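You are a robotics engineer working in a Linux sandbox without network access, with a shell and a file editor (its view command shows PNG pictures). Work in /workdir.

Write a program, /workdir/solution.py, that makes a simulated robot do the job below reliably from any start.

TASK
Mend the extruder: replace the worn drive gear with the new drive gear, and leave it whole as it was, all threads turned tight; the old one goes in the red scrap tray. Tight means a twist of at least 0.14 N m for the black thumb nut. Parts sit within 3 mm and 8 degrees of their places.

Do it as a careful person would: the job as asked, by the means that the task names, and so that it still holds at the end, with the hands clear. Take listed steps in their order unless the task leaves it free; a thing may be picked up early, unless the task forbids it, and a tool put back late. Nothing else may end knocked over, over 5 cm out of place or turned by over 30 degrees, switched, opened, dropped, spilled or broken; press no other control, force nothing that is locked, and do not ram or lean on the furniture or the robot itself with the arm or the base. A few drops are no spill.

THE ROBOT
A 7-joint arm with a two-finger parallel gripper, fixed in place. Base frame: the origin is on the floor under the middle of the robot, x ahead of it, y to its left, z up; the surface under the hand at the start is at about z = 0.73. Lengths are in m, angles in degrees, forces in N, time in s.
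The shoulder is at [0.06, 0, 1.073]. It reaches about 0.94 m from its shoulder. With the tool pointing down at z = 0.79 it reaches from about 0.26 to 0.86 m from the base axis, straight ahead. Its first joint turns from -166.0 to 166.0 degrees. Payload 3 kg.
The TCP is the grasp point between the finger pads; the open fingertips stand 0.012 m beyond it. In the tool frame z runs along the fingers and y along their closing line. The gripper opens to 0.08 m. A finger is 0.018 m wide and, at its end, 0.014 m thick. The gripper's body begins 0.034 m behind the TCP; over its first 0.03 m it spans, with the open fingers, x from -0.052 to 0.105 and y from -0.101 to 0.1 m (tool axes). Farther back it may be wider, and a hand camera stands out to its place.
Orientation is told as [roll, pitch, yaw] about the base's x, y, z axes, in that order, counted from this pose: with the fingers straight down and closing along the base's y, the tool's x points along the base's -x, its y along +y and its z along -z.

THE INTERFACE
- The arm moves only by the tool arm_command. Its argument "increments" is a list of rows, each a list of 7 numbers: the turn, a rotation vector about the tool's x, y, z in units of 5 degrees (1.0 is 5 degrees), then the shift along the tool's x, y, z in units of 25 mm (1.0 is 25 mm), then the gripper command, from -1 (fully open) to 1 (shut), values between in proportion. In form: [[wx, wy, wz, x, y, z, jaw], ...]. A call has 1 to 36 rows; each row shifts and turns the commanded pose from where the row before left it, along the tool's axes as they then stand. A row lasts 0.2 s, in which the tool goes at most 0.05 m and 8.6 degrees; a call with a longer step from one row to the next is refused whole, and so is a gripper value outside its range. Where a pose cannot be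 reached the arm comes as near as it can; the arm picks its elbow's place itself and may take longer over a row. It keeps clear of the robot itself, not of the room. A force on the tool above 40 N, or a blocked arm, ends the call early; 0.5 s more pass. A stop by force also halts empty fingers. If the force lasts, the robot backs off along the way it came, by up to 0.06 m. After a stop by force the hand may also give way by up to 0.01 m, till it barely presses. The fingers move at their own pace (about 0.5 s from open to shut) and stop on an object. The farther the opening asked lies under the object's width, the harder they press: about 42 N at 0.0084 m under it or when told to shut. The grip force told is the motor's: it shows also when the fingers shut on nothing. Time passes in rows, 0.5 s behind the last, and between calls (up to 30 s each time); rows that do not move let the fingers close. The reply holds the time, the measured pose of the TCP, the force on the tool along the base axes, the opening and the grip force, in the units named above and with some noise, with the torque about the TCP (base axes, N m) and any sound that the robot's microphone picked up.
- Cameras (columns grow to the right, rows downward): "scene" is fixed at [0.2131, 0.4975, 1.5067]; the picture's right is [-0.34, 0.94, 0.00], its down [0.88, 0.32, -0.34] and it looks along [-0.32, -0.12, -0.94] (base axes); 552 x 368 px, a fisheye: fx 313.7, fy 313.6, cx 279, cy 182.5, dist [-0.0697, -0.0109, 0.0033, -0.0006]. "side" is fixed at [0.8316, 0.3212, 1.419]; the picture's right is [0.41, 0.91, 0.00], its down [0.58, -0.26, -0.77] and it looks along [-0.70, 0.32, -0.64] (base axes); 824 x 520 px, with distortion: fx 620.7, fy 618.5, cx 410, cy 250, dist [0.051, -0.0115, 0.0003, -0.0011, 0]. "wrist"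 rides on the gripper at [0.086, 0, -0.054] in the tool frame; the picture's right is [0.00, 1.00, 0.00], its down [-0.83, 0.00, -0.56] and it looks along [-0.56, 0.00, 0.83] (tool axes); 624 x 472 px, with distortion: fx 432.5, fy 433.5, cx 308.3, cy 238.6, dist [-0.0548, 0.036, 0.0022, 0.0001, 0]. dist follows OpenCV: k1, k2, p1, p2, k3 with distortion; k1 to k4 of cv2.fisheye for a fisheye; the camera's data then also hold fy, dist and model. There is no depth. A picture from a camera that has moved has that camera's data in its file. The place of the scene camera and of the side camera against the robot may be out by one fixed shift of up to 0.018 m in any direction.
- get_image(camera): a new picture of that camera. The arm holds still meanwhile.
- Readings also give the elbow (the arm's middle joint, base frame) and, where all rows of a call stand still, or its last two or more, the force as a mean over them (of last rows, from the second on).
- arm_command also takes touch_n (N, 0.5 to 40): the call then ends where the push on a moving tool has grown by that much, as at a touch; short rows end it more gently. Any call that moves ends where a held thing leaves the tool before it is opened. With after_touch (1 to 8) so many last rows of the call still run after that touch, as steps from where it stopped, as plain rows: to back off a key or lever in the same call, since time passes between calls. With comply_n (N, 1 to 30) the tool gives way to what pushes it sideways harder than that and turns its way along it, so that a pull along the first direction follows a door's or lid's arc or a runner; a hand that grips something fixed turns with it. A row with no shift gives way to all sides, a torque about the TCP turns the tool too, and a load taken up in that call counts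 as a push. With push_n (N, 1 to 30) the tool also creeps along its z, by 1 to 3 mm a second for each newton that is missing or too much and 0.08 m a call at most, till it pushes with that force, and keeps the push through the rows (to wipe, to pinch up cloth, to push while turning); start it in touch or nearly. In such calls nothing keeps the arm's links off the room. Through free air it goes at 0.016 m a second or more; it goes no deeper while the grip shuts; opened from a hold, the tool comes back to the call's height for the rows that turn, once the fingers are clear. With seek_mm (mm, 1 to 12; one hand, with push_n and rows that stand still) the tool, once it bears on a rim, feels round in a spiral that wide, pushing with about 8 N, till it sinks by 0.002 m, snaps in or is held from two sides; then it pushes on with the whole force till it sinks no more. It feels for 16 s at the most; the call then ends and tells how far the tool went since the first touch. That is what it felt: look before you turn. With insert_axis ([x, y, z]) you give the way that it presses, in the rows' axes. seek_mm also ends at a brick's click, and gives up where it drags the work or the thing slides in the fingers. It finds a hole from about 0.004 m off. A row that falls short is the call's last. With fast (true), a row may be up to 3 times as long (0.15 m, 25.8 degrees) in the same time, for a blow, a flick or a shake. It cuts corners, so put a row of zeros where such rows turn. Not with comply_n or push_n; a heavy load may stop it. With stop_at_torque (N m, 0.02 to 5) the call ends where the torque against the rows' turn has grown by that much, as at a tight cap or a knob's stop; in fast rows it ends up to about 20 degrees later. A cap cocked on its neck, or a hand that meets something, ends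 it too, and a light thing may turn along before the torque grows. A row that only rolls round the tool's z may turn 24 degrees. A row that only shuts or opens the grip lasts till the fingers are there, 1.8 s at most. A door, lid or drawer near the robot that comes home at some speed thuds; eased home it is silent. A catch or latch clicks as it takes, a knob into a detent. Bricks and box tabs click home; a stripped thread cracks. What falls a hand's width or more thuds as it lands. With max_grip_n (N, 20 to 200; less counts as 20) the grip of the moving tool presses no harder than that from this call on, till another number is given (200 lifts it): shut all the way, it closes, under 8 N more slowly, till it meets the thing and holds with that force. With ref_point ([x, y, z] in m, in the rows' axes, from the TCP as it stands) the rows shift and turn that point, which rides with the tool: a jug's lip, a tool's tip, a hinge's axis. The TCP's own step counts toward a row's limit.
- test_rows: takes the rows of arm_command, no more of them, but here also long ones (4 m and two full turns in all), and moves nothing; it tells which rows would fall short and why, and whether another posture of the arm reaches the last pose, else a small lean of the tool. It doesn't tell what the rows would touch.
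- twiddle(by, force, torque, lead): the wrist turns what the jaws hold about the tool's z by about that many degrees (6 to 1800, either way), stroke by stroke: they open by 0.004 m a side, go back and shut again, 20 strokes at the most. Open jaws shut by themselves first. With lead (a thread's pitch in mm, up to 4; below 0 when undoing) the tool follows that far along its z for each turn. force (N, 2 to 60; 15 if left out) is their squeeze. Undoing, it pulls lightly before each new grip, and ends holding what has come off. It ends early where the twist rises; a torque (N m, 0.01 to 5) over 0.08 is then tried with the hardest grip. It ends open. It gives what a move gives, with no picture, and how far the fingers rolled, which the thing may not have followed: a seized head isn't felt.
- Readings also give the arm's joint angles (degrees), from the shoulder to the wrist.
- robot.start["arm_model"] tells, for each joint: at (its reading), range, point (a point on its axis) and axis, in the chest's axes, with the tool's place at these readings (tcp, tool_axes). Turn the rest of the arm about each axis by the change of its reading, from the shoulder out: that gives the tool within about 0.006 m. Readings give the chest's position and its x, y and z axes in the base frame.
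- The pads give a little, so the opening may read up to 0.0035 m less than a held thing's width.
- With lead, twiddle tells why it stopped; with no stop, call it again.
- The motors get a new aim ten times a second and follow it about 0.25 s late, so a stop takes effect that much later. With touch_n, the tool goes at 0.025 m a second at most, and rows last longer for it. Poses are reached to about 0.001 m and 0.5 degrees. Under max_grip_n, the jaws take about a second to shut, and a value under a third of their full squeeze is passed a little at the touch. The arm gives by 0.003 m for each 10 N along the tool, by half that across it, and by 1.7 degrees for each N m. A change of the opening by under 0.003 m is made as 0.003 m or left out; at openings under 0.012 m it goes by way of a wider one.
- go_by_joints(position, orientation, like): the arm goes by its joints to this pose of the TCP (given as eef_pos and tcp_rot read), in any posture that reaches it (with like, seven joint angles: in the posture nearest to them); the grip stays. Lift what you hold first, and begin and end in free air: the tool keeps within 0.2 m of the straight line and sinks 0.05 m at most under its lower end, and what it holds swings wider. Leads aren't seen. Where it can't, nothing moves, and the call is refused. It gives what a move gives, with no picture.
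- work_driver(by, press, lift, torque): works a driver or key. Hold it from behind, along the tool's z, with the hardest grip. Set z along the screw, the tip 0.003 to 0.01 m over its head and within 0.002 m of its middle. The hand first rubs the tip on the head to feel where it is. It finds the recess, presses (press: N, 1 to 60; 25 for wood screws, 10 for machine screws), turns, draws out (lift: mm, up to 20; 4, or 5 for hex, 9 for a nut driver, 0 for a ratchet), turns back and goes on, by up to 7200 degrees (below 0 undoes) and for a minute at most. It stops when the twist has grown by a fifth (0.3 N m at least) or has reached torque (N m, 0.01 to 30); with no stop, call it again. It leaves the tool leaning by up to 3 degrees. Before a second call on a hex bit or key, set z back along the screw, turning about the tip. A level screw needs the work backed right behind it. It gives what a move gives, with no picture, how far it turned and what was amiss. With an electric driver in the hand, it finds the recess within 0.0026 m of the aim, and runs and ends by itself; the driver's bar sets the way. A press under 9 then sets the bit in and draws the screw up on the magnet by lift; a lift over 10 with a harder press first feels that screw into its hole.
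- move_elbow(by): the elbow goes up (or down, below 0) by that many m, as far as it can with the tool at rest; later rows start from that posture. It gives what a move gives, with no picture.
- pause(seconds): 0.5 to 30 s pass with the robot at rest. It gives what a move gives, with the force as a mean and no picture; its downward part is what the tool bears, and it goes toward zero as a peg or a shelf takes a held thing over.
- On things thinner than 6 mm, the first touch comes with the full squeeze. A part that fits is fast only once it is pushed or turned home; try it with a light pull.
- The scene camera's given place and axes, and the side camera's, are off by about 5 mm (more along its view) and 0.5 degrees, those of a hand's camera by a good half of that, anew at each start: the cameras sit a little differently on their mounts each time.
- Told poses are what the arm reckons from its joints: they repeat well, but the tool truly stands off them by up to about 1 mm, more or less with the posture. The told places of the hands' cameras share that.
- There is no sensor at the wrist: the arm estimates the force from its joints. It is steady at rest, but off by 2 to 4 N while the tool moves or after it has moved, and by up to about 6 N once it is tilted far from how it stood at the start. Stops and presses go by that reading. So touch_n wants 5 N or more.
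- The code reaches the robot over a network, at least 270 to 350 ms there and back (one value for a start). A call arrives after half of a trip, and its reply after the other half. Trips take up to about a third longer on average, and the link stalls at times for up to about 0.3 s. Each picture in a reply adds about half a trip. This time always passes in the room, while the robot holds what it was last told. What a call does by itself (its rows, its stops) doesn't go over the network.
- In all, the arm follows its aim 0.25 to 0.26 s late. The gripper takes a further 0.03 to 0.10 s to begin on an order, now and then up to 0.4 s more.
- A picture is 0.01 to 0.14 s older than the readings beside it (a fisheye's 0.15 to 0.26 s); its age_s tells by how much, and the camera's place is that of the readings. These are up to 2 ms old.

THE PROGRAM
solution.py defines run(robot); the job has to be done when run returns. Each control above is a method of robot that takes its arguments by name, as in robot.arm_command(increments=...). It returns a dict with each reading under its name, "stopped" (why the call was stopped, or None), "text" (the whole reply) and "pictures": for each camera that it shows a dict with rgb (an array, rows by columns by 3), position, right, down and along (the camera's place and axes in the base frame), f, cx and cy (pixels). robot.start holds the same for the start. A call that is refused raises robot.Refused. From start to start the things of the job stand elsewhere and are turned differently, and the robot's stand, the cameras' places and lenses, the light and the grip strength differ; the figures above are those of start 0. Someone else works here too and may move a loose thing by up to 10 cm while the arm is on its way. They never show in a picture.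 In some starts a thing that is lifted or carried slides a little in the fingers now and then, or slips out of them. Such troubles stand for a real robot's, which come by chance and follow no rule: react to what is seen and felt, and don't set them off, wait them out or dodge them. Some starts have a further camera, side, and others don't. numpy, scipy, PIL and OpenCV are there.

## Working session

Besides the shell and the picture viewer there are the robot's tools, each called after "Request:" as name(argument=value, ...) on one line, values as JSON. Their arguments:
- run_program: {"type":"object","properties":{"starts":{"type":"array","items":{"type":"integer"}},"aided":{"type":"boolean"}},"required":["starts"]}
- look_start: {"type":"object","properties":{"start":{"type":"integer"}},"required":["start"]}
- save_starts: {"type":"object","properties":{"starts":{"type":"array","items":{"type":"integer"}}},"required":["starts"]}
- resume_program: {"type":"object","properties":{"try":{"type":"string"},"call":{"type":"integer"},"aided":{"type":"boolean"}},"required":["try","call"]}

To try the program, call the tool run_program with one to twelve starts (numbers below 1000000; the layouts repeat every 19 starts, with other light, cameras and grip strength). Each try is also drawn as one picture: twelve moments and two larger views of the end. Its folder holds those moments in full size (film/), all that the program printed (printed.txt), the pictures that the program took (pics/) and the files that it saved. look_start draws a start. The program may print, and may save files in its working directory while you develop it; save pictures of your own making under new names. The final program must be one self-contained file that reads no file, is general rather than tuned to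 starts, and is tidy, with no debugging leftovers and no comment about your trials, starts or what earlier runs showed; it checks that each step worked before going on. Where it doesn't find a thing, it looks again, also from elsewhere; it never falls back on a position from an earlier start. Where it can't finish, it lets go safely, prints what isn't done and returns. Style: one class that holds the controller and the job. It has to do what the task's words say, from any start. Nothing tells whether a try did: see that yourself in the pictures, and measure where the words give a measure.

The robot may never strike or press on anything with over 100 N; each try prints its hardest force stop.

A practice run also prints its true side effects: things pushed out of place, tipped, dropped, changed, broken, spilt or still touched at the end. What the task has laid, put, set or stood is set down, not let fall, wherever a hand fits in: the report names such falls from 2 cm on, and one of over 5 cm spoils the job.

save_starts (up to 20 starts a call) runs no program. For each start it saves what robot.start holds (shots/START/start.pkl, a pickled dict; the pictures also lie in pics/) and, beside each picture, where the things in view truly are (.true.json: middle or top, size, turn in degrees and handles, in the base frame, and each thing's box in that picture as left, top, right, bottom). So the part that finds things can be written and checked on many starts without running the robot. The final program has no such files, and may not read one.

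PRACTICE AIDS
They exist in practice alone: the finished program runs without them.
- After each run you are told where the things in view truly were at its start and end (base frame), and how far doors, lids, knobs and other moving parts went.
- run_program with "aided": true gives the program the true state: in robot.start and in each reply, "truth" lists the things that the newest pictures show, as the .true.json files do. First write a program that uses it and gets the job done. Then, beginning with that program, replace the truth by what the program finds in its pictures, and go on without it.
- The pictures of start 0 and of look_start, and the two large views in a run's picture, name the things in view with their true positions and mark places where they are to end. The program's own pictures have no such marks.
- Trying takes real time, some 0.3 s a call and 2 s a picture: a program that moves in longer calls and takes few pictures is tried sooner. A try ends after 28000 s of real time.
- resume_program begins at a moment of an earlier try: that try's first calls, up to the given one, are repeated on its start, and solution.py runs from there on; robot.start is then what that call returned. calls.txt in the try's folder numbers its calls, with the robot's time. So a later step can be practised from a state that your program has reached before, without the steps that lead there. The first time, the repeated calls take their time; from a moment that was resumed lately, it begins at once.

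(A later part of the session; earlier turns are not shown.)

View /workdir/dev/a.png

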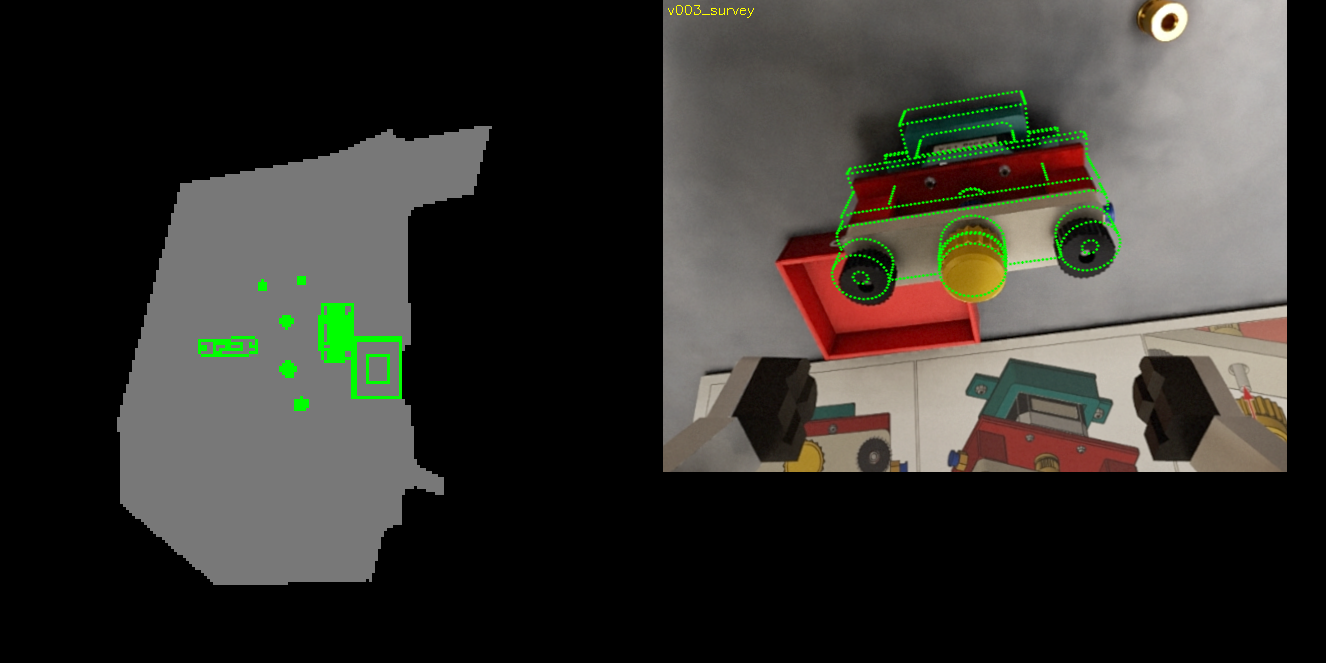

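```bash
cd /workdir && wc -l src/*.py && cat src/a_geometry.py src/b_things.py
```

```text
  117 src/a_geometry.py
   76 src/b_things.py
  228 src/c_vision.py
  847 src/d_job.py
 1268 total
"""Replaces the extruder's worn drive gear, guided by the wrist camera and by touch.

Things are modelled as sets of convex solids and found by fitting their edges to pictures.
Shapes are written in mm; all else is in m and degrees. The extruder's own frame has x along
the cover, y towards the idler and z up from the bench.
"""
from functools import partial
from types import SimpleNamespace

import cv2
import numpy as np
from scipy import ndimage
from scipy.spatial.transform import Rotation

UP = np.array([0., 0., 1.])
DOWN = np.diag([-1., 1., -1.])


# ---------------------------------------------------------------- geometry

def turn(yaw, pitch=0.):
    return Rotation.from_euler('yz', [pitch, yaw], degrees=True).as_matrix()


def wrap(angle):
    return (angle + 180.) % 360. - 180.


def heading(vector):
    return np.degrees(np.arctan2(vector[1], vector[0]))


def distance(a, b):
    return np.linalg.norm(np.subtract(a, b), axis=-1)


def prism(corners, low, high):
    """A convex solid on anticlockwise corners; one without height is a line on a face."""
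    corners, low, high = np.array(corners, float) / 1000, low / 1000, high / 1000
    sides = np.roll(corners, -1, 0) - corners
    lengths = np.linalg.norm(sides, axis=1)
    along = sides / lengths[:, None]
    normals = np.c_[along[:, 1], -along[:, 0], 0 * lengths]
    return SimpleNamespace(
        corners=corners, along=along, marks=np.r_[0, np.cumsum(lengths)], low=low, high=high,
        normals=np.vstack([normals, UP, -UP]), limits=np.r_[(normals[:, :2] * corners).sum(1), high, -low],
        sharp=(along * np.roll(along, 1, 0)).sum(1) < 0.6)


def block(x0, x1, y0, y1, low, high, radius=0):
    hubs = [(x1 - radius, y1 - radius), (x0 + radius, y1 - radius), (x0 + radius, y0 + radius), (x1 - radius, y0 + radius)]
    arc = np.arange(0, 91, 30) if radius else np.zeros(1)
    return prism([(x + radius * np.cos(a), y + radius * np.sin(a))
                  for i, (x, y) in enumerate(hubs) for a in np.radians(90 * i + arc)], low, high)


def disc(radius, low, high, x=0, y=0):
    a = np.linspace(0, 2 * np.pi, 32 if radius > 4 else 16, endpoint=False)
    return prism(np.c_[x + radius * np.cos(a), y + radius * np.sin(a)], low, high)


def rim(solid, spacing):
    """Points spread round a solid, and the side that each lies on."""
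    count = max(8, int(solid.marks[-1] / spacing))
    at = (np.arange(count) + 0.5) * solid.marks[-1] / count
    side = np.searchsorted(solid.marks, at) - 1
    return solid.corners[side] + solid.along[side] * (at - solid.marks[side])[:, None], side


def outline(shape, eye, spacing):
    """Points and directions of the edges that face an eye, all in the shape's frame."""
    points, ways = [], []
    for solid in shape:
        facing = solid.normals @ eye > solid.limits
        walls, height = facing[:-2], solid.high - solid.low
        ring, side = rim(solid, spacing)
        for z, face in ((solid.high, facing[-2] or not height), (solid.low, facing[-1]))[:2 if height else 1]:
            seen = walls[side] | face
            points.append(np.c_[ring, np.full(len(ring), z)][seen])
            ways.append(np.c_[solid.along[side], np.zeros(len(ring))][seen])
        count = round(height / spacing)
        levels = solid.low + (np.arange(count) + 0.5) * height / max(count, 1)
        posts = solid.corners[(walls != np.roll(walls, 1)) | (walls & solid.sharp)]
        points.append(np.c_[np.repeat(posts, count, 0), np.tile(levels, len(posts))])
        ways.append(np.tile(UP, (count * len(posts), 1)))
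    return np.vstack(points), np.vstack(ways)


def free_share(points, ends, body, margin):
    """How much of the way from each point to its end lies before a body; 1 where it misses."""
    start = (points - body.t) @ body.R
    way = (ends - body.t) @ body.R - start
    share = np.ones(len(start))
    for solid in body.shape:
        if solid.high > solid.low:
            rate = way @ solid.normals.T
            cut = (solid.limits + margin - start @ solid.normals.T) / np.where(np.abs(rate) < 1e-9, 1e-9, rate)
            enter = np.where(rate <= -1e-9, cut, 0).max(1, initial=0)
            leave = np.where(rate > -1e-9, cut, 1).min(1, initial=1)
            share = np.where(enter < leave, np.minimum(share, enter), share)
    return share


def surface(body, spacing=0.004):
    """A cloud of points on a body."""
    points = []
    for solid in body.shape:
        ring, middle = rim(solid, spacing)[0], solid.corners.mean(0)
        for z in np.linspace(solid.low, solid.high, 2 + int((solid.high - solid.low) / 0.01)):
            for size in (1, 0.5) if z in (solid.low, solid.high) else (1,):
                points.append(np.c_[middle + (ring - middle) * size, np.full(len(ring), z)])
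    return np.vstack(points) @ body.R.T + body.t


def posed(body, R, t):
    return SimpleNamespace(**{**vars(body), 'R': R, 't': np.array(t, float)})


# ---------------------------------------------------------------- the things

STUD_X = 38.6
STUD_TOP = 0.087
FRAME = [
    block(-27.5, 27.5, -27.5, 27.5, 0, 20), block(-43, 43, -7.3, 7.3, 0, 2), block(-20.7, 20.7, -21, 21, 20, 42, 4),
    block(-47, 47, -20.3, 28, 42.3, 47.5), block(-47.2, -29.7, -12, 14, 47, 66.8), block(29.7, 47.2, -12, 14, 47, 66.8),
    block(-30, 23.5, 23, 28, 47, 56), disc(6.5, 47, 55.5, y=15.6),
    disc(2.5, 67, 86.5, -STUD_X), disc(2.5, 67, 86.5, STUD_X), disc(2.3, 47, 86.6)]
FITTINGS = [block(47, 59, 1, 11, 47, 58), block(-59, -47, 1, 11, 47, 58)]
TRAY = [block(-50, 50, 37, 40, 0, 24), block(-50, 50, -40, -37, 0, 24), block(47, 50, -37, 37, 0, 24),
        block(-50, -47, -37, 37, 0, 24), block(-47, 47, -37, 37, 0, 4)]
KNOB = [disc(11.3, 0, 10.1), disc(10.8, 10.1, 15.9), disc(2.8, 0, 0)]
NUT = [disc(4.8, 0, 4), disc(9.6, 4, 13.5), disc(2.6, 13.5, 13.5), disc(2.6, 0, 0)]
GEAR = [disc(6.8, 0, 2.3), disc(6.4, 2.3, 8.5), disc(6.8, 8.5, 18.7), disc(2.7, 18.7, 18.7), disc(2.7, 0, 0)]
COVER = [block(-47.7, 47.7, -13, 13, 0, 9, 5)] + [disc(3, z, z, x) for x in (-STUD_X, 0, STUD_X) for z in (0, 9)]

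# width: between the jaws; waist: the height at which they take it; tilts: those at which it can
# rest; across: the hand's yaw against its own when it is put on; sure: the least score of a sighting.
KINDS = {
    'knob': dict(shape=KNOB, width=0.023, waist=0.008, tilts=(0, 90, 180), round=True, across=180, sure=0.37),
    'nut': dict(shape=NUT, width=0.019, waist=0.0095, tilts=(0, 40, 90, 180), round=True, across=90, sure=0.45),
    'cover': dict(shape=COVER, width=0.0255, waist=0.0045, tilts=(0,), round=False, across=180, sure=0.45),
    'gear': dict(shape=GEAR, width=0.013, waist=0.0135, tilts=(0, 90, 180), round=True, across=90, sure=0.45),
    'tray': dict(shape=TRAY, waist=0.012, tilts=(0,), round=False, sure=0.4),
}
COLOURS = {
    'yellow': lambda c: c.yellow > 0.35 and c.yellow_beside < 0.25,
    'black': lambda c: c.dark < 0.4 and c.yellow < 0.15,
    'white': lambda c: c.grey > 0.7 and c.bright > 1.1,
    'brass': lambda c: c.yellow > 0.12 and c.bright > 0.85,
    'dull': lambda c: c.dark < 0.7,
    'red': lambda c: c.red > 0.5,
}


def make_thing(name, kind, colour, state, seat=(0, 0)):
    """A thing is 'on' its stud or shaft, 'loose', 'held' or 'lost'; R and t are its pose."""
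    thing = SimpleNamespace(name=name, kind=kind, colour=colour, state=state, R=np.eye(3), t=np.zeros(3),
                            seat=np.array([seat[0], 0, seat[1]]) / 1000, **KINDS[kind])
    thing.cloud = surface(thing)
    return thing


def waist(thing):
    return thing.t + thing.waist * thing.R[:, 2]


def underside(thing):
    return thing.t[2] + (thing.cloud @ thing.R[2]).min()


def tilt(thing, yaw):
    """How far a thing's axis leans along this heading."""
    axis = thing.R[:, 2]
    return np.degrees(np.arctan2(axis @ turn(yaw)[:, 0], axis[2]))


def bearing(R):
    """The yaw of axes that are pitched but not rolled."""
    return heading(R[:, 1]) - 90


def rested(thing, R, place):
    """The thing as it would rest, turned by R, with its waist over a place on a surface."""
    return posed(thing, R, place - np.r_[thing.waist * R[:2, 2], (thing.cloud @ R[2]).min()])


def resting_turns(thing):
    """All turns in which a thing may rest; of those that look alike, the nearest to its last one."""
    last = bearing(thing.R)
    if not thing.round:
        return [turn(last + yaw) for yaw in range(-90, 90, 5)]
    return [turn(last + yaw, lean) for lean in thing.tilts for yaw in (range(0, 360, 15) if lean % 180 else (0,))]
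```

```bash
cd /workdir && cat src/c_vision.py
```

```text
# ---------------------------------------------------------------- vision

SECTORS = 12
CLEAR_ROWS = 340


def make_view(picture, fix):
    """A picture without distortion, with its edges sorted by direction."""
    K = np.array([[picture['f'], 0, picture['cx']], [0, picture.get('fy', picture['f']), picture['cy']], [0, 0, 1]])
    rgb = cv2.undistort(np.ascontiguousarray(picture['rgb']), K, np.array(picture.get('dist', np.zeros(5)), float))
    soft = cv2.GaussianBlur(rgb.astype(np.float32), (0, 0), 0.9)[:CLEAR_ROWS]
    tone = np.log(soft + 30)
    gx, gy = (cv2.Sobel(tone, cv2.CV_32F, dx, 1 - dx, scale=1 / 8) for dx in (1, 0))
    tensor = np.dstack([(gx * gx).mean(2), (gx * gy).mean(2), (gy * gy).mean(2)])
    angles = np.arange(SECTORS, dtype=np.float32) * np.float32(np.pi / SECTORS)
    sectors = [cv2.GaussianBlur(clarity(strength(tensor, np.cos(a), np.sin(a))), (0, 0), 0.8) for a in angles]
    view = SimpleNamespace(
        rgb=rgb, soft=soft, tensor=tensor, sectors=sectors, focus=np.diag(K)[:2], middle=K[:2, 2],
        axes=np.array([picture['right'], picture['down'], picture['along']], float).T,
        position=np.array(picture['position'], float))
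    remount(view, fix)
    return view


def remount(view, fix):
    """Corrects a view for the camera's shift and turn on its mount."""
    view.R = view.axes @ Rotation.from_rotvec(fix[3:]).as_matrix()
    view.eye = view.position + view.axes @ fix[:3]


def strength(tensor, nx, ny):
    """The contrast across the normal (nx, ny), less some of that along the edge."""
    across = tensor[..., 0] * nx * nx + 2 * tensor[..., 1] * nx * ny + tensor[..., 2] * ny * ny
    return np.sqrt(np.maximum(across, 0)) - 0.7 * np.sqrt(np.maximum(tensor[..., 0] + tensor[..., 2] - across, 0))


def clarity(contrast):
    contrast = np.maximum(contrast - 0.005, 0)
    return contrast / (contrast + 0.015)


def project(view, points):
    q = (points - view.eye) @ view.R
    return q[..., :2] / np.maximum(q[..., 2:], 0.01) * view.focus + view.middle


def unproject(view, pixels, z):
    ray = np.insert((pixels - view.middle) / view.focus, 2, 1, axis=-1) @ view.R.T
    return view.eye + ray * (z - view.eye[2]) / np.minimum(ray[..., 2:], -0.05)


def framed(view, pixels):
    return ((pixels > 4) & (pixels < np.array(view.soft.shape[1::-1]) - 5)).all(-1)


def unhidden(view, points, bodies, margin=0.0005):
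    seen = np.ones(len(points), bool)
    for body in bodies:
        seen &= free_share(points, view.eye, body, margin) == 1
    return seen


def edges(view, bodies, others=(), step=4):
    """The visible edges of bodies: points, pixels, normals, and the share that is in sight."""
    points, ways = [], []
    for body in bodies:
        p, w = outline(body.shape, (view.eye - body.t) @ body.R, step * distance(view.eye, body.t) / view.focus[0])
        points.append(p @ body.R.T + body.t)
        ways.append(w @ body.R.T)
    points, ways = np.vstack(points), np.vstack(ways)
    front = unhidden(view, points, bodies, -0.0002)
    points, ways = points[front], ways[front]
    pixels = project(view, points)
    run = project(view, points + 0.001 * ways) - pixels
    normals = run[:, ::-1] * [1, -1] / np.maximum(distance(run, 0), 1e-9)[:, None]
    seen = framed(view, pixels) & unhidden(view, points, others)
    return SimpleNamespace(points=points[seen], pixels=pixels[seen], normals=normals[seen], share=seen.mean())


def match(view, found, reach):
    """The best shift of these edges within reach (px), and how well they then lie on the picture's."""
    total = np.zeros((2 * reach + 1, 2 * reach + 1), np.float32)
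    sectors = np.round(heading(found.normals.T) * SECTORS / 180).astype(int) % SECTORS
    for (u, v), sector in zip(np.round(found.pixels).astype(int) - reach, sectors):
        patch = view.sectors[sector][max(v, 0):v + 2 * reach + 1, max(u, 0):u + 2 * reach + 1]
        total[max(-v, 0):, max(-u, 0):][:patch.shape[0], :patch.shape[1]] += patch
    v, u = np.unravel_index(total.argmax(), total.shape)
    return np.array([u, v], float) - reach, total[v, u] / max(len(sectors), 12)


def nearest_edges(view, pixels, normals, reach):
    """How far along each normal the likeliest edge lies, and how clear it is."""
    steps = np.arange(-reach - 0.5, reach + 0.6, 0.5)
    probes = (pixels[:, None] + normals[:, None] * steps[:, None]).astype(np.float32)
    tensor = cv2.remap(view.tensor, probes, None, cv2.INTER_LINEAR, borderMode=cv2.BORDER_REPLICATE)
    profile = strength(tensor, normals[:, :1], normals[:, 1:])
    before, at, after = profile[:, :-2], profile[:, 1:-1], profile[:, 2:]
    worth = ((at >= before) & (at > after)) * at / (np.abs(at) + 0.03) * np.exp(-0.5 * (steps[1:-1] / reach) ** 2)
    best = np.arange(len(pixels)), worth.argmax(1)
    before, at, after = before[best], at[best], after[best]
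    offset = steps[1 + best[1]] + 0.25 * np.clip((before - after) / np.minimum(before - 2 * at + after, -1e-9), -1, 1)
    return offset, clarity(at) * (worth[best] > 0)


def refine(views, bodies, others, freedom, reach=0, fix=None):
    """Moves bodies as one till their edges lie on those in the views, and tells how well they do.

    freedom holds the spread of the shift and of the turn (m, rad; base axes), reach the first
    error in px. Given a fix, the camera's seat on its mount is fitted too, in place.
    """
    spread = np.r_[freedom, (0.004, 0.004, 0.004, 0.006, 0.006, 0.006) if fix is not None else np.zeros(6)]
    gone = np.zeros(12)
    if fix is not None:
        gone[6:] = fix / spread[6:]
    score = 0.
    for band in (3, 3, 2, 2):
        pivot, rows, offsets, weights = bodies[0].t, [], [], []
        for view in views:
            found = edges(view, bodies, others)
            if len(found.points) < 8:
                continue
            shift = match(view, found, reach)[0] if reach else np.zeros(2)
            offset, weight = nearest_edges(view, found.pixels + shift, found.normals, band)
            q = (found.points - view.eye) @ view.R
            slope = found.normals * view.focus / q[:, 2:]
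            slope = np.c_[slope, -(slope * q[:, :2]).sum(1) / q[:, 2]]
            pull = slope @ view.R.T
            rows.append(np.c_[pull, np.cross(found.points - pivot, pull), -slope, -np.cross(q, slope)] * spread)
            offsets.append(offset + found.normals @ shift)
            weights.append(weight)
        if not rows:
            return 0.
        rows, offsets, weights = np.vstack(rows), np.hstack(offsets), np.hstack(weights)
        step = np.zeros(12)
        for width in (1000 if reach else 4, 3, 2, 1.5, 1.2):
            trust = 0.1 * weights / (1 + ((offsets - rows @ step) / width) ** 2) ** 2
            step = np.linalg.solve(rows.T @ (rows * trust[:, None]) + np.eye(12), rows.T @ (offsets * trust) - gone)
        score = np.mean(weights * np.exp(-0.5 * ((offsets - rows @ step) / 1.2) ** 2))
        gone, step, reach = gone + step, step * spread, reach // 5
        swing = Rotation.from_rotvec(step[3:6]).as_matrix()
        for body in bodies:
            body.R, body.t = swing @ body.R, pivot + step[:3] + swing @ (body.t - pivot)
        if fix is not None:
            fix += step[6:]
            for view in views:
                remount(view, fix)
    return score


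def hues(rgb):
    r, g, b = np.moveaxis(rgb, -1, 0)
    return dict(yellow=(g > 0.6 * r) & (r > 0.85 * g) & (b + 6 < 0.66 * g),
                red=(r > 1.35 * g + 10) & (r > 1.35 * b + 10) & (g < 1.25 * b + 14),
                grey=np.ptp(rgb, axis=-1) < 0.36 * rgb.max(-1) + 8)


def busy(view, contrast=0.022):
    return np.sqrt(view.tensor[..., 0] + view.tensor[..., 2]) > contrast


def bare(view):
    """The pixels of the largest plain grey patch."""
    labels, _ = ndimage.label(ndimage.binary_opening(hues(view.soft)['grey'] & ~busy(view), iterations=2))
    return labels == 1 + np.bincount(labels.ravel(), minlength=2)[1:].argmax()


def silhouette(view, bodies, grow=0):
    mask = np.zeros(view.soft.shape[:2], np.uint8)
    for body in bodies:
        for solid in body.shape:
            corners = np.vstack([np.insert(solid.corners, 2, z, axis=1) for z in (solid.low, solid.high)])
            pixels = np.round(project(view, corners @ body.R.T + body.t)).astype(np.int32)
            cv2.fillConvexPoly(mask, cv2.convexHull(pixels), 1)
    return cv2.morphologyEx(mask, cv2.MORPH_DILATE if grow > 0 else cv2.MORPH_ERODE, np.ones((3, 3)), iterations=abs(grow)) > 0


def colours(view, thing, others):
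    """The share of each hue on a thing, and how bright its dark and light parts are against the ground."""
    inner = silhouette(view, [thing], -1)
    pixels = np.argwhere(inner)[::1 + inner.sum() // 400]
    points = unproject(view, pixels[:, ::-1], underside(thing) + 0.008)
    inside = view.soft[tuple(pixels[unhidden(view, points, others)].T)]
    around = view.soft[silhouette(view, [thing], 10) & ~silhouette(view, [thing], 4)]
    if len(inside) < 20 or len(around) < 20:
        return None
    dark, bright = np.percentile(inside.max(1), [15, 85]) / (np.median(around.max(1)) + 1)
    return SimpleNamespace(dark=dark, bright=bright, yellow_beside=hues(around)['yellow'].mean(),
                           **{hue: mask.mean() for hue, mask in hues(inside).items()})


def fit(view, thing, others, freedom, reach):
    """Fits a thing to a view and tells how well it matches in outline, if it does so in colour."""
    score = refine([view], [thing], others, freedom, reach)
    seen = colours(view, thing, others)
    return score if seen and COLOURS[thing.colour](seen) else 0.


def identify(view, thing, others, place, reach):
    """The likeliest of all ways in which a thing may rest near a place: its score and the posed thing."""
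    guesses = []
    for R in resting_turns(thing):
        guess = rested(thing, R, place)
        found = edges(view, [guess], others)
        if found.share > 0.4:
            shift, score = match(view, found, reach)
            middle = waist(guess)
            guess.t += unproject(view, project(view, middle) + shift, middle[2]) - middle
            guesses.append((score, guess))
    best, tried = (0., thing), []
    for _, guess in sorted(guesses, key=lambda pair: -pair[0]):
        kind = round(guess.R[2, 2], 2)
        if tried.count(kind) < 3:
            tried.append(kind)
            best = max(best, (fit(view, guess, others, sliding(guess), 3), guess), key=lambda pair: pair[0])
    return best


def sliding(thing):
    """The freedom of a thing on a level surface."""
    return 0.02, 0.02, 0, 0, 0, 0 if thing.round and abs(thing.R[2, 2]) > 0.99 else 0.2


def blobs(mask, least):
    """The middle, the half size and the area (px) of each patch of a mask."""
    stats = cv2.connectedComponentsWithStats(mask.astype(np.uint8))[2][1:]
    return [(s[:2] + s[2:4] / 2, s[2:4].max() / 2, s[4]) for s in stats if s[4] >= least]
```

```bash
cd /workdir && sed -n 1,420p src/d_job.py
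```

```text
# ---------------------------------------------------------------- the robot

SHOULDER = np.array([0.06, 0., 1.073])
BENCH = 0.73
TIP = np.array([0.0095, 0., 0.012])
KNOB_TOUCH = 0.1075
PITCHES = (0, 10, -10, 20, -20, -25, 30, 40, 48)
HOVER = 0.05
CELL, CELLS = 0.005, 221
SURE = 0.45
LEAD = 0.0008
THREAD = 0.0048
STROKE = 240


def tool_axes(yaw, pitch=0.):
    """With no pitch the fingers point down; more pitch raises the camera's side."""
    return turn(yaw, pitch) @ DOWN


def azimuth(point):
    return heading(point - SHOULDER)


def roll_near(yaw, point):
    """The same yaw, counted so that it lies nearest the middle of the last joint's range."""
    middle = azimuth(point) + 45
    return middle + wrap(yaw - middle)


def pose(point, yaw, pitch=0., **more):
    return SimpleNamespace(p=np.array(point, float), yaw=roll_near(yaw, point), pitch=pitch, R=tool_axes(yaw, pitch), **more)


def backed_off(place, by=HOVER):
    return pose(place.p - by * place.R[:, 2], place.yaw, place.pitch)


def wrist(place):
    flange = place.p - 0.207 * place.R[:, 2]
    out = np.cross(place.R[:, 2], np.cross(flange - SHOULDER, place.R[:, 2]))
    return flange - 0.088 * out / np.linalg.norm(out)


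def reachable(place):
    return (distance(wrist(place), SHOULDER) < 0.712 and wrist(place)[2] > BENCH + 0.09
            and distance(place.p[:2], 0) > 0.33 and abs(place.yaw - azimuth(place.p) - 45) < 140)


def hand_boxes(opening):
    """The fingers, the gripper and its camera as x, y and z ranges in the tool frame."""
    half = opening / 2
    return [[-0.0105, 0.0105, -half - 0.016, half + 0.016, -0.008, 0.012],
            [-0.0105, 0.0105, -half - 0.027, half + 0.027, -0.034, -0.008],
            [-0.024, 0.024, -0.103, 0.103, -0.045, -0.034], [-0.032, 0.032, -0.103, 0.103, -0.3, -0.045],
            [-0.053, -0.02, -0.035, 0.035, -0.3, -0.044], [0.02, 0.062, -0.016, 0.016, -0.3, -0.076],
            [0.062, 0.077, -0.016, 0.016, -0.3, -0.069], [0.077, 0.113, -0.016, 0.016, -0.3, -0.048]]


def clearance(points, place, boxes):
    """The room between the hand at a pose and the nearest of the points, up to 0.05 m."""
    boxes = np.array(boxes)
    local = (points - place.p) @ place.R
    local = local[(np.abs(local[:, :2]) < 0.165).all(1) & (local[:, 2] < 0.08)]
    gaps = np.maximum(boxes[None, :, 0::2] - local[:, None], local[:, None] - boxes[None, :, 1::2])
    room = distance(np.maximum(gaps, 0), 0) + np.minimum(gaps.max(2), 0)
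    return min(room.min(initial=0.05), distance(points, wrist(place)).min(initial=1) - 0.075)


def roomiest(places, points, boxes, enough):
    """The first pose within reach that has enough room, or else the one with the most."""
    best = None
    for place in filter(reachable, places):
        place.room = clearance(points, place, boxes)
        if place.room >= enough:
            return place
        if best is None or place.room > best.room + 0.0005:
            best = place
    return best


def tip_depth(pitch):
    return TIP[2] * np.cos(np.radians(pitch)) + TIP[0] * abs(np.sin(np.radians(pitch)))


def grip_pose(thing, yaw, pitch=0.):
    """The pose that has a thing's waist between the pads and the fingertips just off its support."""
    towards = tool_axes(yaw, pitch) @ (TIP * [-np.clip(pitch / 35, -0.7, 0.7), 0, 1])
    rise = max(0.004, underside(thing) + 0.0015 + tip_depth(pitch) - waist(thing)[2])
    return pose(waist(thing) + towards * rise / towards[2], yaw, pitch)


def setting_pitch(thing, held_tilt):
    """The pitch that sets a held thing down as nearly upright as can be, and the tilt that it is left with."""
    for rest in sorted({sign * lean for lean in thing.tilts for sign in (1, -1)}, key=abs):
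        pitch = np.clip(wrap(rest - held_tilt), min(PITCHES), max(PITCHES))
        if abs(wrap(held_tilt + pitch - rest)) < 20:
            return pitch, rest
    return 0., held_tilt


class ExtruderRepair:
    """Moves the arm, keeps track of the things on the bench and does the job."""

    def __init__(self, robot):
        self.robot = robot
        self.reading = robot.start
        self.aim = self.p, self.R
        self.opening = 0.08
        self.camera = (np.array(robot.start['pictures']['wrist']['position']) - self.p) @ self.R
        self.fix = np.zeros(6)
        self.frame = SimpleNamespace(shape=FRAME, R=np.eye(3), t=np.zeros(3))
        self.bare = np.zeros((CELLS, CELLS), bool)
        self.bench = self.bare.copy()
        self.cells = None
        self.surroundings = np.zeros((0, 3))
        self.knob = make_thing('feed knob', 'knob', 'yellow', 'on', (0, 78))
        self.nuts = [make_thing(name + ' thumb nut', 'nut', 'black', 'on', (x, 76))
                     for name, x in (('first', -STUD_X), ('second', STUD_X))]
        self.cover = make_thing('cover', 'cover', 'white', 'on', (0, 67))
        self.worn = make_thing('worn gear', 'gear', 'dull', 'on', (0, 47))
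        self.new = make_thing('new gear', 'gear', 'brass', 'lost', (0, 47))
        self.tray = make_thing('scrap tray', 'tray', 'red', 'lost')
        self.things = [self.tray, self.knob, *self.nuts, self.cover, self.worn, self.new]
        self.held = None

    # ------------------------------------------------------------ readings and motion

    @property
    def p(self):
        return np.array(self.reading['eef_pos'], float)

    @property
    def R(self):
        return Rotation.from_euler('xyz', self.reading['tcp_rot'], degrees=True).as_matrix() @ DOWN

    @property
    def here(self):
        """The tool's pose, with its yaw counted along the last joint's travel."""
        place = pose(self.p, bearing(self.R), np.degrees(np.arcsin(self.R[2, 0])))
        rough = azimuth(self.p) - self.reading['joint angles'][6]
        place.yaw = rough + wrap(place.yaw - rough)
        return place

    def send(self, steps, **options):
        """Runs steps (a turn in degrees and a shift in m, tool axes); tells whether all were done."""
        p, R = self.aim
        for first in range(0, len(steps), 36):
            part = np.array(steps[first:first + 36], float)
            for step in part:
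                p, R = p + R @ step[3:], R @ Rotation.from_rotvec(step[:3], degrees=True).as_matrix()
            rows = np.c_[part[:, :3] / 5, part[:, 3:] / 0.025, np.full(len(part), 1 - self.opening / 0.04)]
            self.reading = self.robot.arm_command(increments=rows.tolist(), **options)
            if self.reading['stopped'] or distance(self.p, p) > 0.006 or Rotation.from_matrix(R.T @ self.R).magnitude() > 0.05:
                self.aim = self.p, self.R
                return False
        self.aim = p, R
        return True

    def move(self, goal, step=0.04, **options):
        """Goes straight to a pose; tells whether it got there."""
        start, (p, R) = self.here, self.aim
        count = int(max(distance(goal.p, p) / step, np.hypot(goal.yaw - start.yaw, goal.pitch - start.pitch) / 7)) + 1
        steps = []
        for share in np.arange(1, count + 1) / count:
            axes = tool_axes(start.yaw + share * (goal.yaw - start.yaw), start.pitch + share * (goal.pitch - start.pitch))
            steps.append([*Rotation.from_matrix(R.T @ axes).as_rotvec(degrees=True), *(goal.p - p) @ R / count])
            R = axes
        if not self.send(steps, **options):
            return False
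        # The joints stick a little, so the truth lies between what was asked and what is read.
        self.aim = (goal.p + self.p) / 2, Rotation.from_matrix([R, self.R]).mean().as_matrix()
        return True

    def shift(self, by, step=0.025, **options):
        goal = self.here
        goal.p = self.aim[0] + by
        return self.move(goal, step, **options)

    def rise_to(self, z, step=0.025):
        return self.shift(UP * (z - self.aim[0][2]), step)

    def settle(self, goal):
        for _ in range(3):
            if not self.move(goal, 0.012):
                return False
            if distance(self.p, goal.p) < 0.0005:
                break
        return True

    def touch_down(self, z):
        """Goes down till something bears or the tool is at z, and tells the height reached."""
        for _ in range(3):
            before = self.p[2]
            self.shift(UP * (z - self.aim[0][2]), 0.002, touch_n=6)
            if self.p[2] < z + 0.004 or before - self.p[2] < 0.001:
                break
        return self.p[2]

    def jaws(self, opening, **options):
        self.opening = opening
        self.send([np.zeros(6)], **options)

    def roll(self, angle, **options):
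        return self.send([[0, 0, angle / 10, 0, 0, 0]] * 10, **options)

    def travel(self, goal):
        """Goes up, across at the lowest clear height, and down; tells whether it got there."""
        start, points, boxes = self.here, self.obstacles(), self.boxes()
        for z in np.arange(max(start.p[2], goal.p[2]), max(start.p[2], goal.p[2], BENCH + 0.26) + 0.001, 0.015):
            way = (pose([*(start.p + s * (goal.p - start.p))[:2], z], start.yaw + s * (goal.yaw - start.yaw),
                        start.pitch + s * (goal.pitch - start.pitch)) for s in np.linspace(0, 1, 25))
            if all(clearance(points, place, boxes) > 0.004 for place in way):
                break
        if z > start.p[2] + 0.002 and not self.rise_to(z):
            return False
        if not self.move(pose([*goal.p[:2], z], goal.yaw, goal.pitch)):
            return False
        return z < goal.p[2] + 0.002 or self.move(goal, 0.025)

    # ------------------------------------------------------------ what stands where

    def at(self, x, y, z):
        return self.frame.t + self.frame.R @ [x, y, z]

    def yaw(self, against_extruder):
        return bearing(self.frame.R) + against_extruder

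    def seated(self, part, above=0.):
        return posed(part, self.frame.R, self.at(*part.seat) + UP * above)

    def assemble(self):
        """Puts the parts that are on the extruder where its pose has them; gives all its bodies."""
        parts = [part for part in self.things if part.state == 'on']
        for part in parts:
            part.R, part.t = self.frame.R, self.at(*part.seat)
        return [self.frame] + parts

    def others(self, thing=None):
        """All bodies but one whose places are known."""
        if self.held:
            self.held.R, self.held.t = self.R @ self.held.grip.R, self.p + self.R @ self.held.grip.t
        return [self.frame] + [other for other in self.things if other is not thing and other.state != 'lost']

    def obstacles(self, but=None):
        bodies = [self.frame, SimpleNamespace(shape=FITTINGS, R=self.frame.R, t=self.frame.t)]
        clouds = [thing.cloud @ thing.R.T + thing.t for thing in self.things
                  if thing is not but and thing.state in ('on', 'loose')]
        return np.vstack([self.surroundings, *map(surface, bodies), *clouds])

    def boxes(self):
        """The hand and what it holds, allowing for that having slid down."""
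        if not self.held:
            return hand_boxes(self.opening)
        load = self.held.cloud @ self.held.grip.R.T + self.held.grip.t
        return hand_boxes(self.held.width) + [np.c_[load.min(0), load.max(0) + 0.005 * UP].ravel()]

    def support(self, point, bodies):
        """The place on the bench or on one of the bodies that lies under a point."""
        top, bottom = (np.array([[*point[:2], self.frame.t[2] + z]]) for z in (0.1, 0))
        return (top + (bottom - top) * min(free_share(top, bottom, body, 0)[0] for body in bodies))[0]

    def in_tray(self, point):
        return self.tray.state != 'lost' and (np.abs((point - self.tray.t) @ self.tray.R) < (0.048, 0.038, 0.024)).all()

    def floor(self, point):
        """The place on the bench or in the tray that lies under a point."""
        place = np.array([*point[:2], self.frame.t[2]])
        return place + UP * TRAY[-1].high * self.in_tray(place)

    def chart(self, view):
        """Adds the bare bench in a view to the map; what lies beyond it counts as rising steeply."""
        pixels = project(view, self.cells)
        inside = framed(view, pixels) & ((self.cells - view.eye) @ view.R[:, 2] > 0.05)
        seen = np.zeros_like(self.bare)
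        seen[inside] = bare(view)[tuple(np.round(pixels[inside]).astype(int).T[::-1])]
        if self.bare.any() and (seen & self.bare).sum() < 0.1 * seen.sum():
            return
        self.bare |= seen
        covered = self.bare.copy()
        for body in self.others():
            index = np.round((surface(body) - self.cells[0, 0])[:, :2] / CELL).astype(np.int32).clip(0, CELLS - 1)
            covered |= cv2.fillConvexPoly(np.zeros(covered.shape, np.uint8), cv2.convexHull(index[:, ::-1].copy()), 1) > 0
        brush = cv2.getStructuringElement(cv2.MORPH_ELLIPSE, (9, 9))
        self.bench = ndimage.binary_fill_holes(cv2.morphologyEx(covered.astype(np.uint8), cv2.MORPH_CLOSE, brush))
        beyond = ndimage.distance_transform_edt(~self.bench)[::2, ::2] * CELL
        raised = self.cells[::2, ::2] + UP * np.minimum(0.01 + 1.45 * beyond, 0.27)[..., None]
        self.surroundings = raised[(beyond > 0) & (beyond < 0.19)]

    def on_bench(self, points):
        index = np.round((points - self.cells[0, 0])[..., :2] / CELL).astype(int).clip(0, CELLS - 1)
        return self.bench[index[..., 0], index[..., 1]]

    # ------------------------------------------------------------ looking

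    def picture(self):
        return make_view(self.robot.get_image(camera='wrist')['pictures']['wrist'], self.fix)

    def look(self, closely=None):
        """Takes a picture and brings the places of the loose things up to date."""
        view = self.picture()
        for thing in self.things:
            if thing.state == 'loose':
                self.track(view, thing, thing is closely)
        for thing in self.things:
            if thing.state == 'lost':
                self.discover(view, thing)
        return view

    def track(self, view, thing, closely):
        """Refits a thing that is in sight, if looking closely in all ways that it may lie, or finds it gone."""
        others = self.others(thing)
        if edges(view, [thing], others).share < (0.5 if closely else 0.8):
            return
        found = posed(thing, thing.R, thing.t)
        score = fit(view, found, others, sliding(thing), 8)
        if closely:
            rival = identify(view, thing, others, np.r_[waist(thing)[:2], underside(thing)], 30)
            if rival[0] > score + 0.02:
                score, found = rival
        if score > thing.sure - 0.07:
            thing.R, thing.t = found.R, found.t
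        else:
            thing.state = 'lost'

    def strange(self, view):
        """The pixels on the bench that show something and that no known thing accounts for."""
        known = [posed(body, body.R, body.t) for body in self.others()]
        for body in known:
            body.shape = TRAY[:-1] if body.shape is TRAY else body.shape + FITTINGS * (body.shape is FRAME)
        pixels = np.stack(np.meshgrid(*map(np.arange, view.soft.shape[1::-1])), -1)
        unexplained = ~silhouette(view, known, 4) & self.on_bench(unproject(view, pixels, self.frame.t[2]))
        marked = cv2.morphologyEx(busy(view).astype(np.uint8), cv2.MORPH_CLOSE, np.ones((7, 7))) > 0
        # Shadows have soft edges, things have sharp ones.
        marked &= ndimage.binary_dilation(busy(view, 0.07) & unexplained, iterations=8) & unexplained
        return ndimage.binary_opening(ndimage.binary_fill_holes(marked), iterations=2)

    def discover(self, view, thing):
        """Looks for a lost thing all over the bench in a view."""
        others = self.others(thing)
        marks = hues(view.soft)['red'] & ~silhouette(view, others, 3) if thing is self.tray else self.strange(view)
        best = thing.sure, None
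        for pixel, size, area in blobs(marks, 60):
            place = self.floor(unproject(view, pixel, self.frame.t[2] + 0.01))
            scale = view.focus[0] / distance(place, view.eye)
            if area > 0.3 * np.ptp(thing.cloud, axis=0)[:2].prod() * scale ** 2:
                score, found = identify(view, thing, others, place, int(min(size + 8, 90)))
                if score > best[0]:
                    best = score, found
        if best[1] is not None:
            found = rested(thing, best[1].R, self.floor(waist(best[1])))
            thing.R, thing.t, thing.state = found.R, found.t, 'loose'

    def discover_on_extruder(self, yaw, part):
        """Looks for a lost part lying on top of the extruder."""
        self.view_from(self.at(0, 0, 0.14), self.yaw(yaw))
        view, others = self.picture(), self.others(part)
        beds = [body for body in others if body is self.frame or body is self.cover and body.state == 'on']
        best = part.sure + 0.08, None
        for x in np.arange(-0.039, 0.04, 0.013):
            for y in (-0.014, 0, 0.018):
                place = self.support(self.at(x, y, 0), beds)
                score, found = identify(view, part, others, place, int(0.008 * view.focus[0] / distance(place, view.eye)))
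                if score > best[0] and abs(self.support(waist(found), beds)[2] - place[2]) < 0.012:
                    best = score, found
        if best[1] is not None:
            part.R, part.t, part.state = best[1].R, best[1].t, 'loose'

    def check_stud(self, part):
        """Looks at a part's stud or shaft: how high above its seat the part is on it, or None."""
        self.view_from(self.at(part.seat[0], 0, 0.14), self.yaw(90))
        view, others = self.picture(), self.others(part)
        heights = np.arange(0, STUD_TOP - part.seat[2] + 0.001, 0.001)
        found = self.seated(part, max(heights, key=lambda z: match(view, edges(view, [self.seated(part, z)], others), 2)[1]))
        lean = 0 if part.round else 0.02
        if fit(view, found, others, (0.0003, 0.0003, 0.003, lean, lean, lean), 2) < part.sure:
            part.state = 'lost'
            return None
        part.R, part.t, part.state = found.R, found.t, 'on'
        return found.t[2] - self.at(*part.seat)[2]

    def view_from(self, point, yaw):
        """Brings the empty or laden hand as near to an upright pose as reach and room allow."""
        inward = turn(azimuth(point) + 180)[:, 0]
        places = [pose(point + inward * back, yaw + swing) for back in np.arange(0, 0.3, 0.03) for swing in (0, 20, -20, 45, -45)]
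        place = roomiest(places, self.obstacles(), self.boxes(), 0.01)
        if place and place.room > 0:
            self.travel(place)

    def sight(self, thing, place):
        """How much of a thing the camera would see from a pose."""
        view = SimpleNamespace(eye=place.p + place.R @ self.camera)
        return unhidden(view, thing.cloud[::5] @ thing.R.T + thing.t, self.others(thing)).mean()

    def inspect(self, thing):
        """Looks at a thing from where nothing hides it."""
        places = [pose([*waist(thing)[:2], self.frame.t[2] + z], self.yaw(90 + swing))
                  for z in (0.08, 0.13, 0.18) for swing in sorted(range(-180, 180, 20), key=abs)]
        sights = [self.sight(thing, place) for place in places]
        place = roomiest([p for p, seen in zip(places, sights) if seen > 0.85 * max(sights)], self.obstacles(), self.boxes(), 0.01)
        if place and place.room > 0:
            self.travel(place)
        self.look(closely=thing)

    def tour(self):
        """Points and yaws from which to see all round the extruder, the nearest first."""
        return [(self.at(x, y, z), self.yaw(yaw)) for x, y, z, yaw in (
            (0, -0.04, 0.21, 90), (0, 0, 0.19, 0), (0, 0, 0.19, 180), (0, -0.17, 0.25, 90), (0, 0, 0.15, 245),
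            (0.18, -0.06, 0.24, 90), (-0.18, -0.06, 0.24, 90), (0.15, -0.22, 0.25, 90), (-0.15, -0.22, 0.25, 90),
            (0.12, 0.03, 0.2, 30), (-0.12, 0.03, 0.2, 150), (0.3, -0.1, 0.25, 90), (-0.3, -0.1, 0.25, 90))]

    def glance(self, point, yaw, thing):
        self.view_from(point, yaw)
        view = self.look()
        self.chart(view)
        if thing.state == 'lost':
            self.discover(view, thing)

    def search(self, thing):
```

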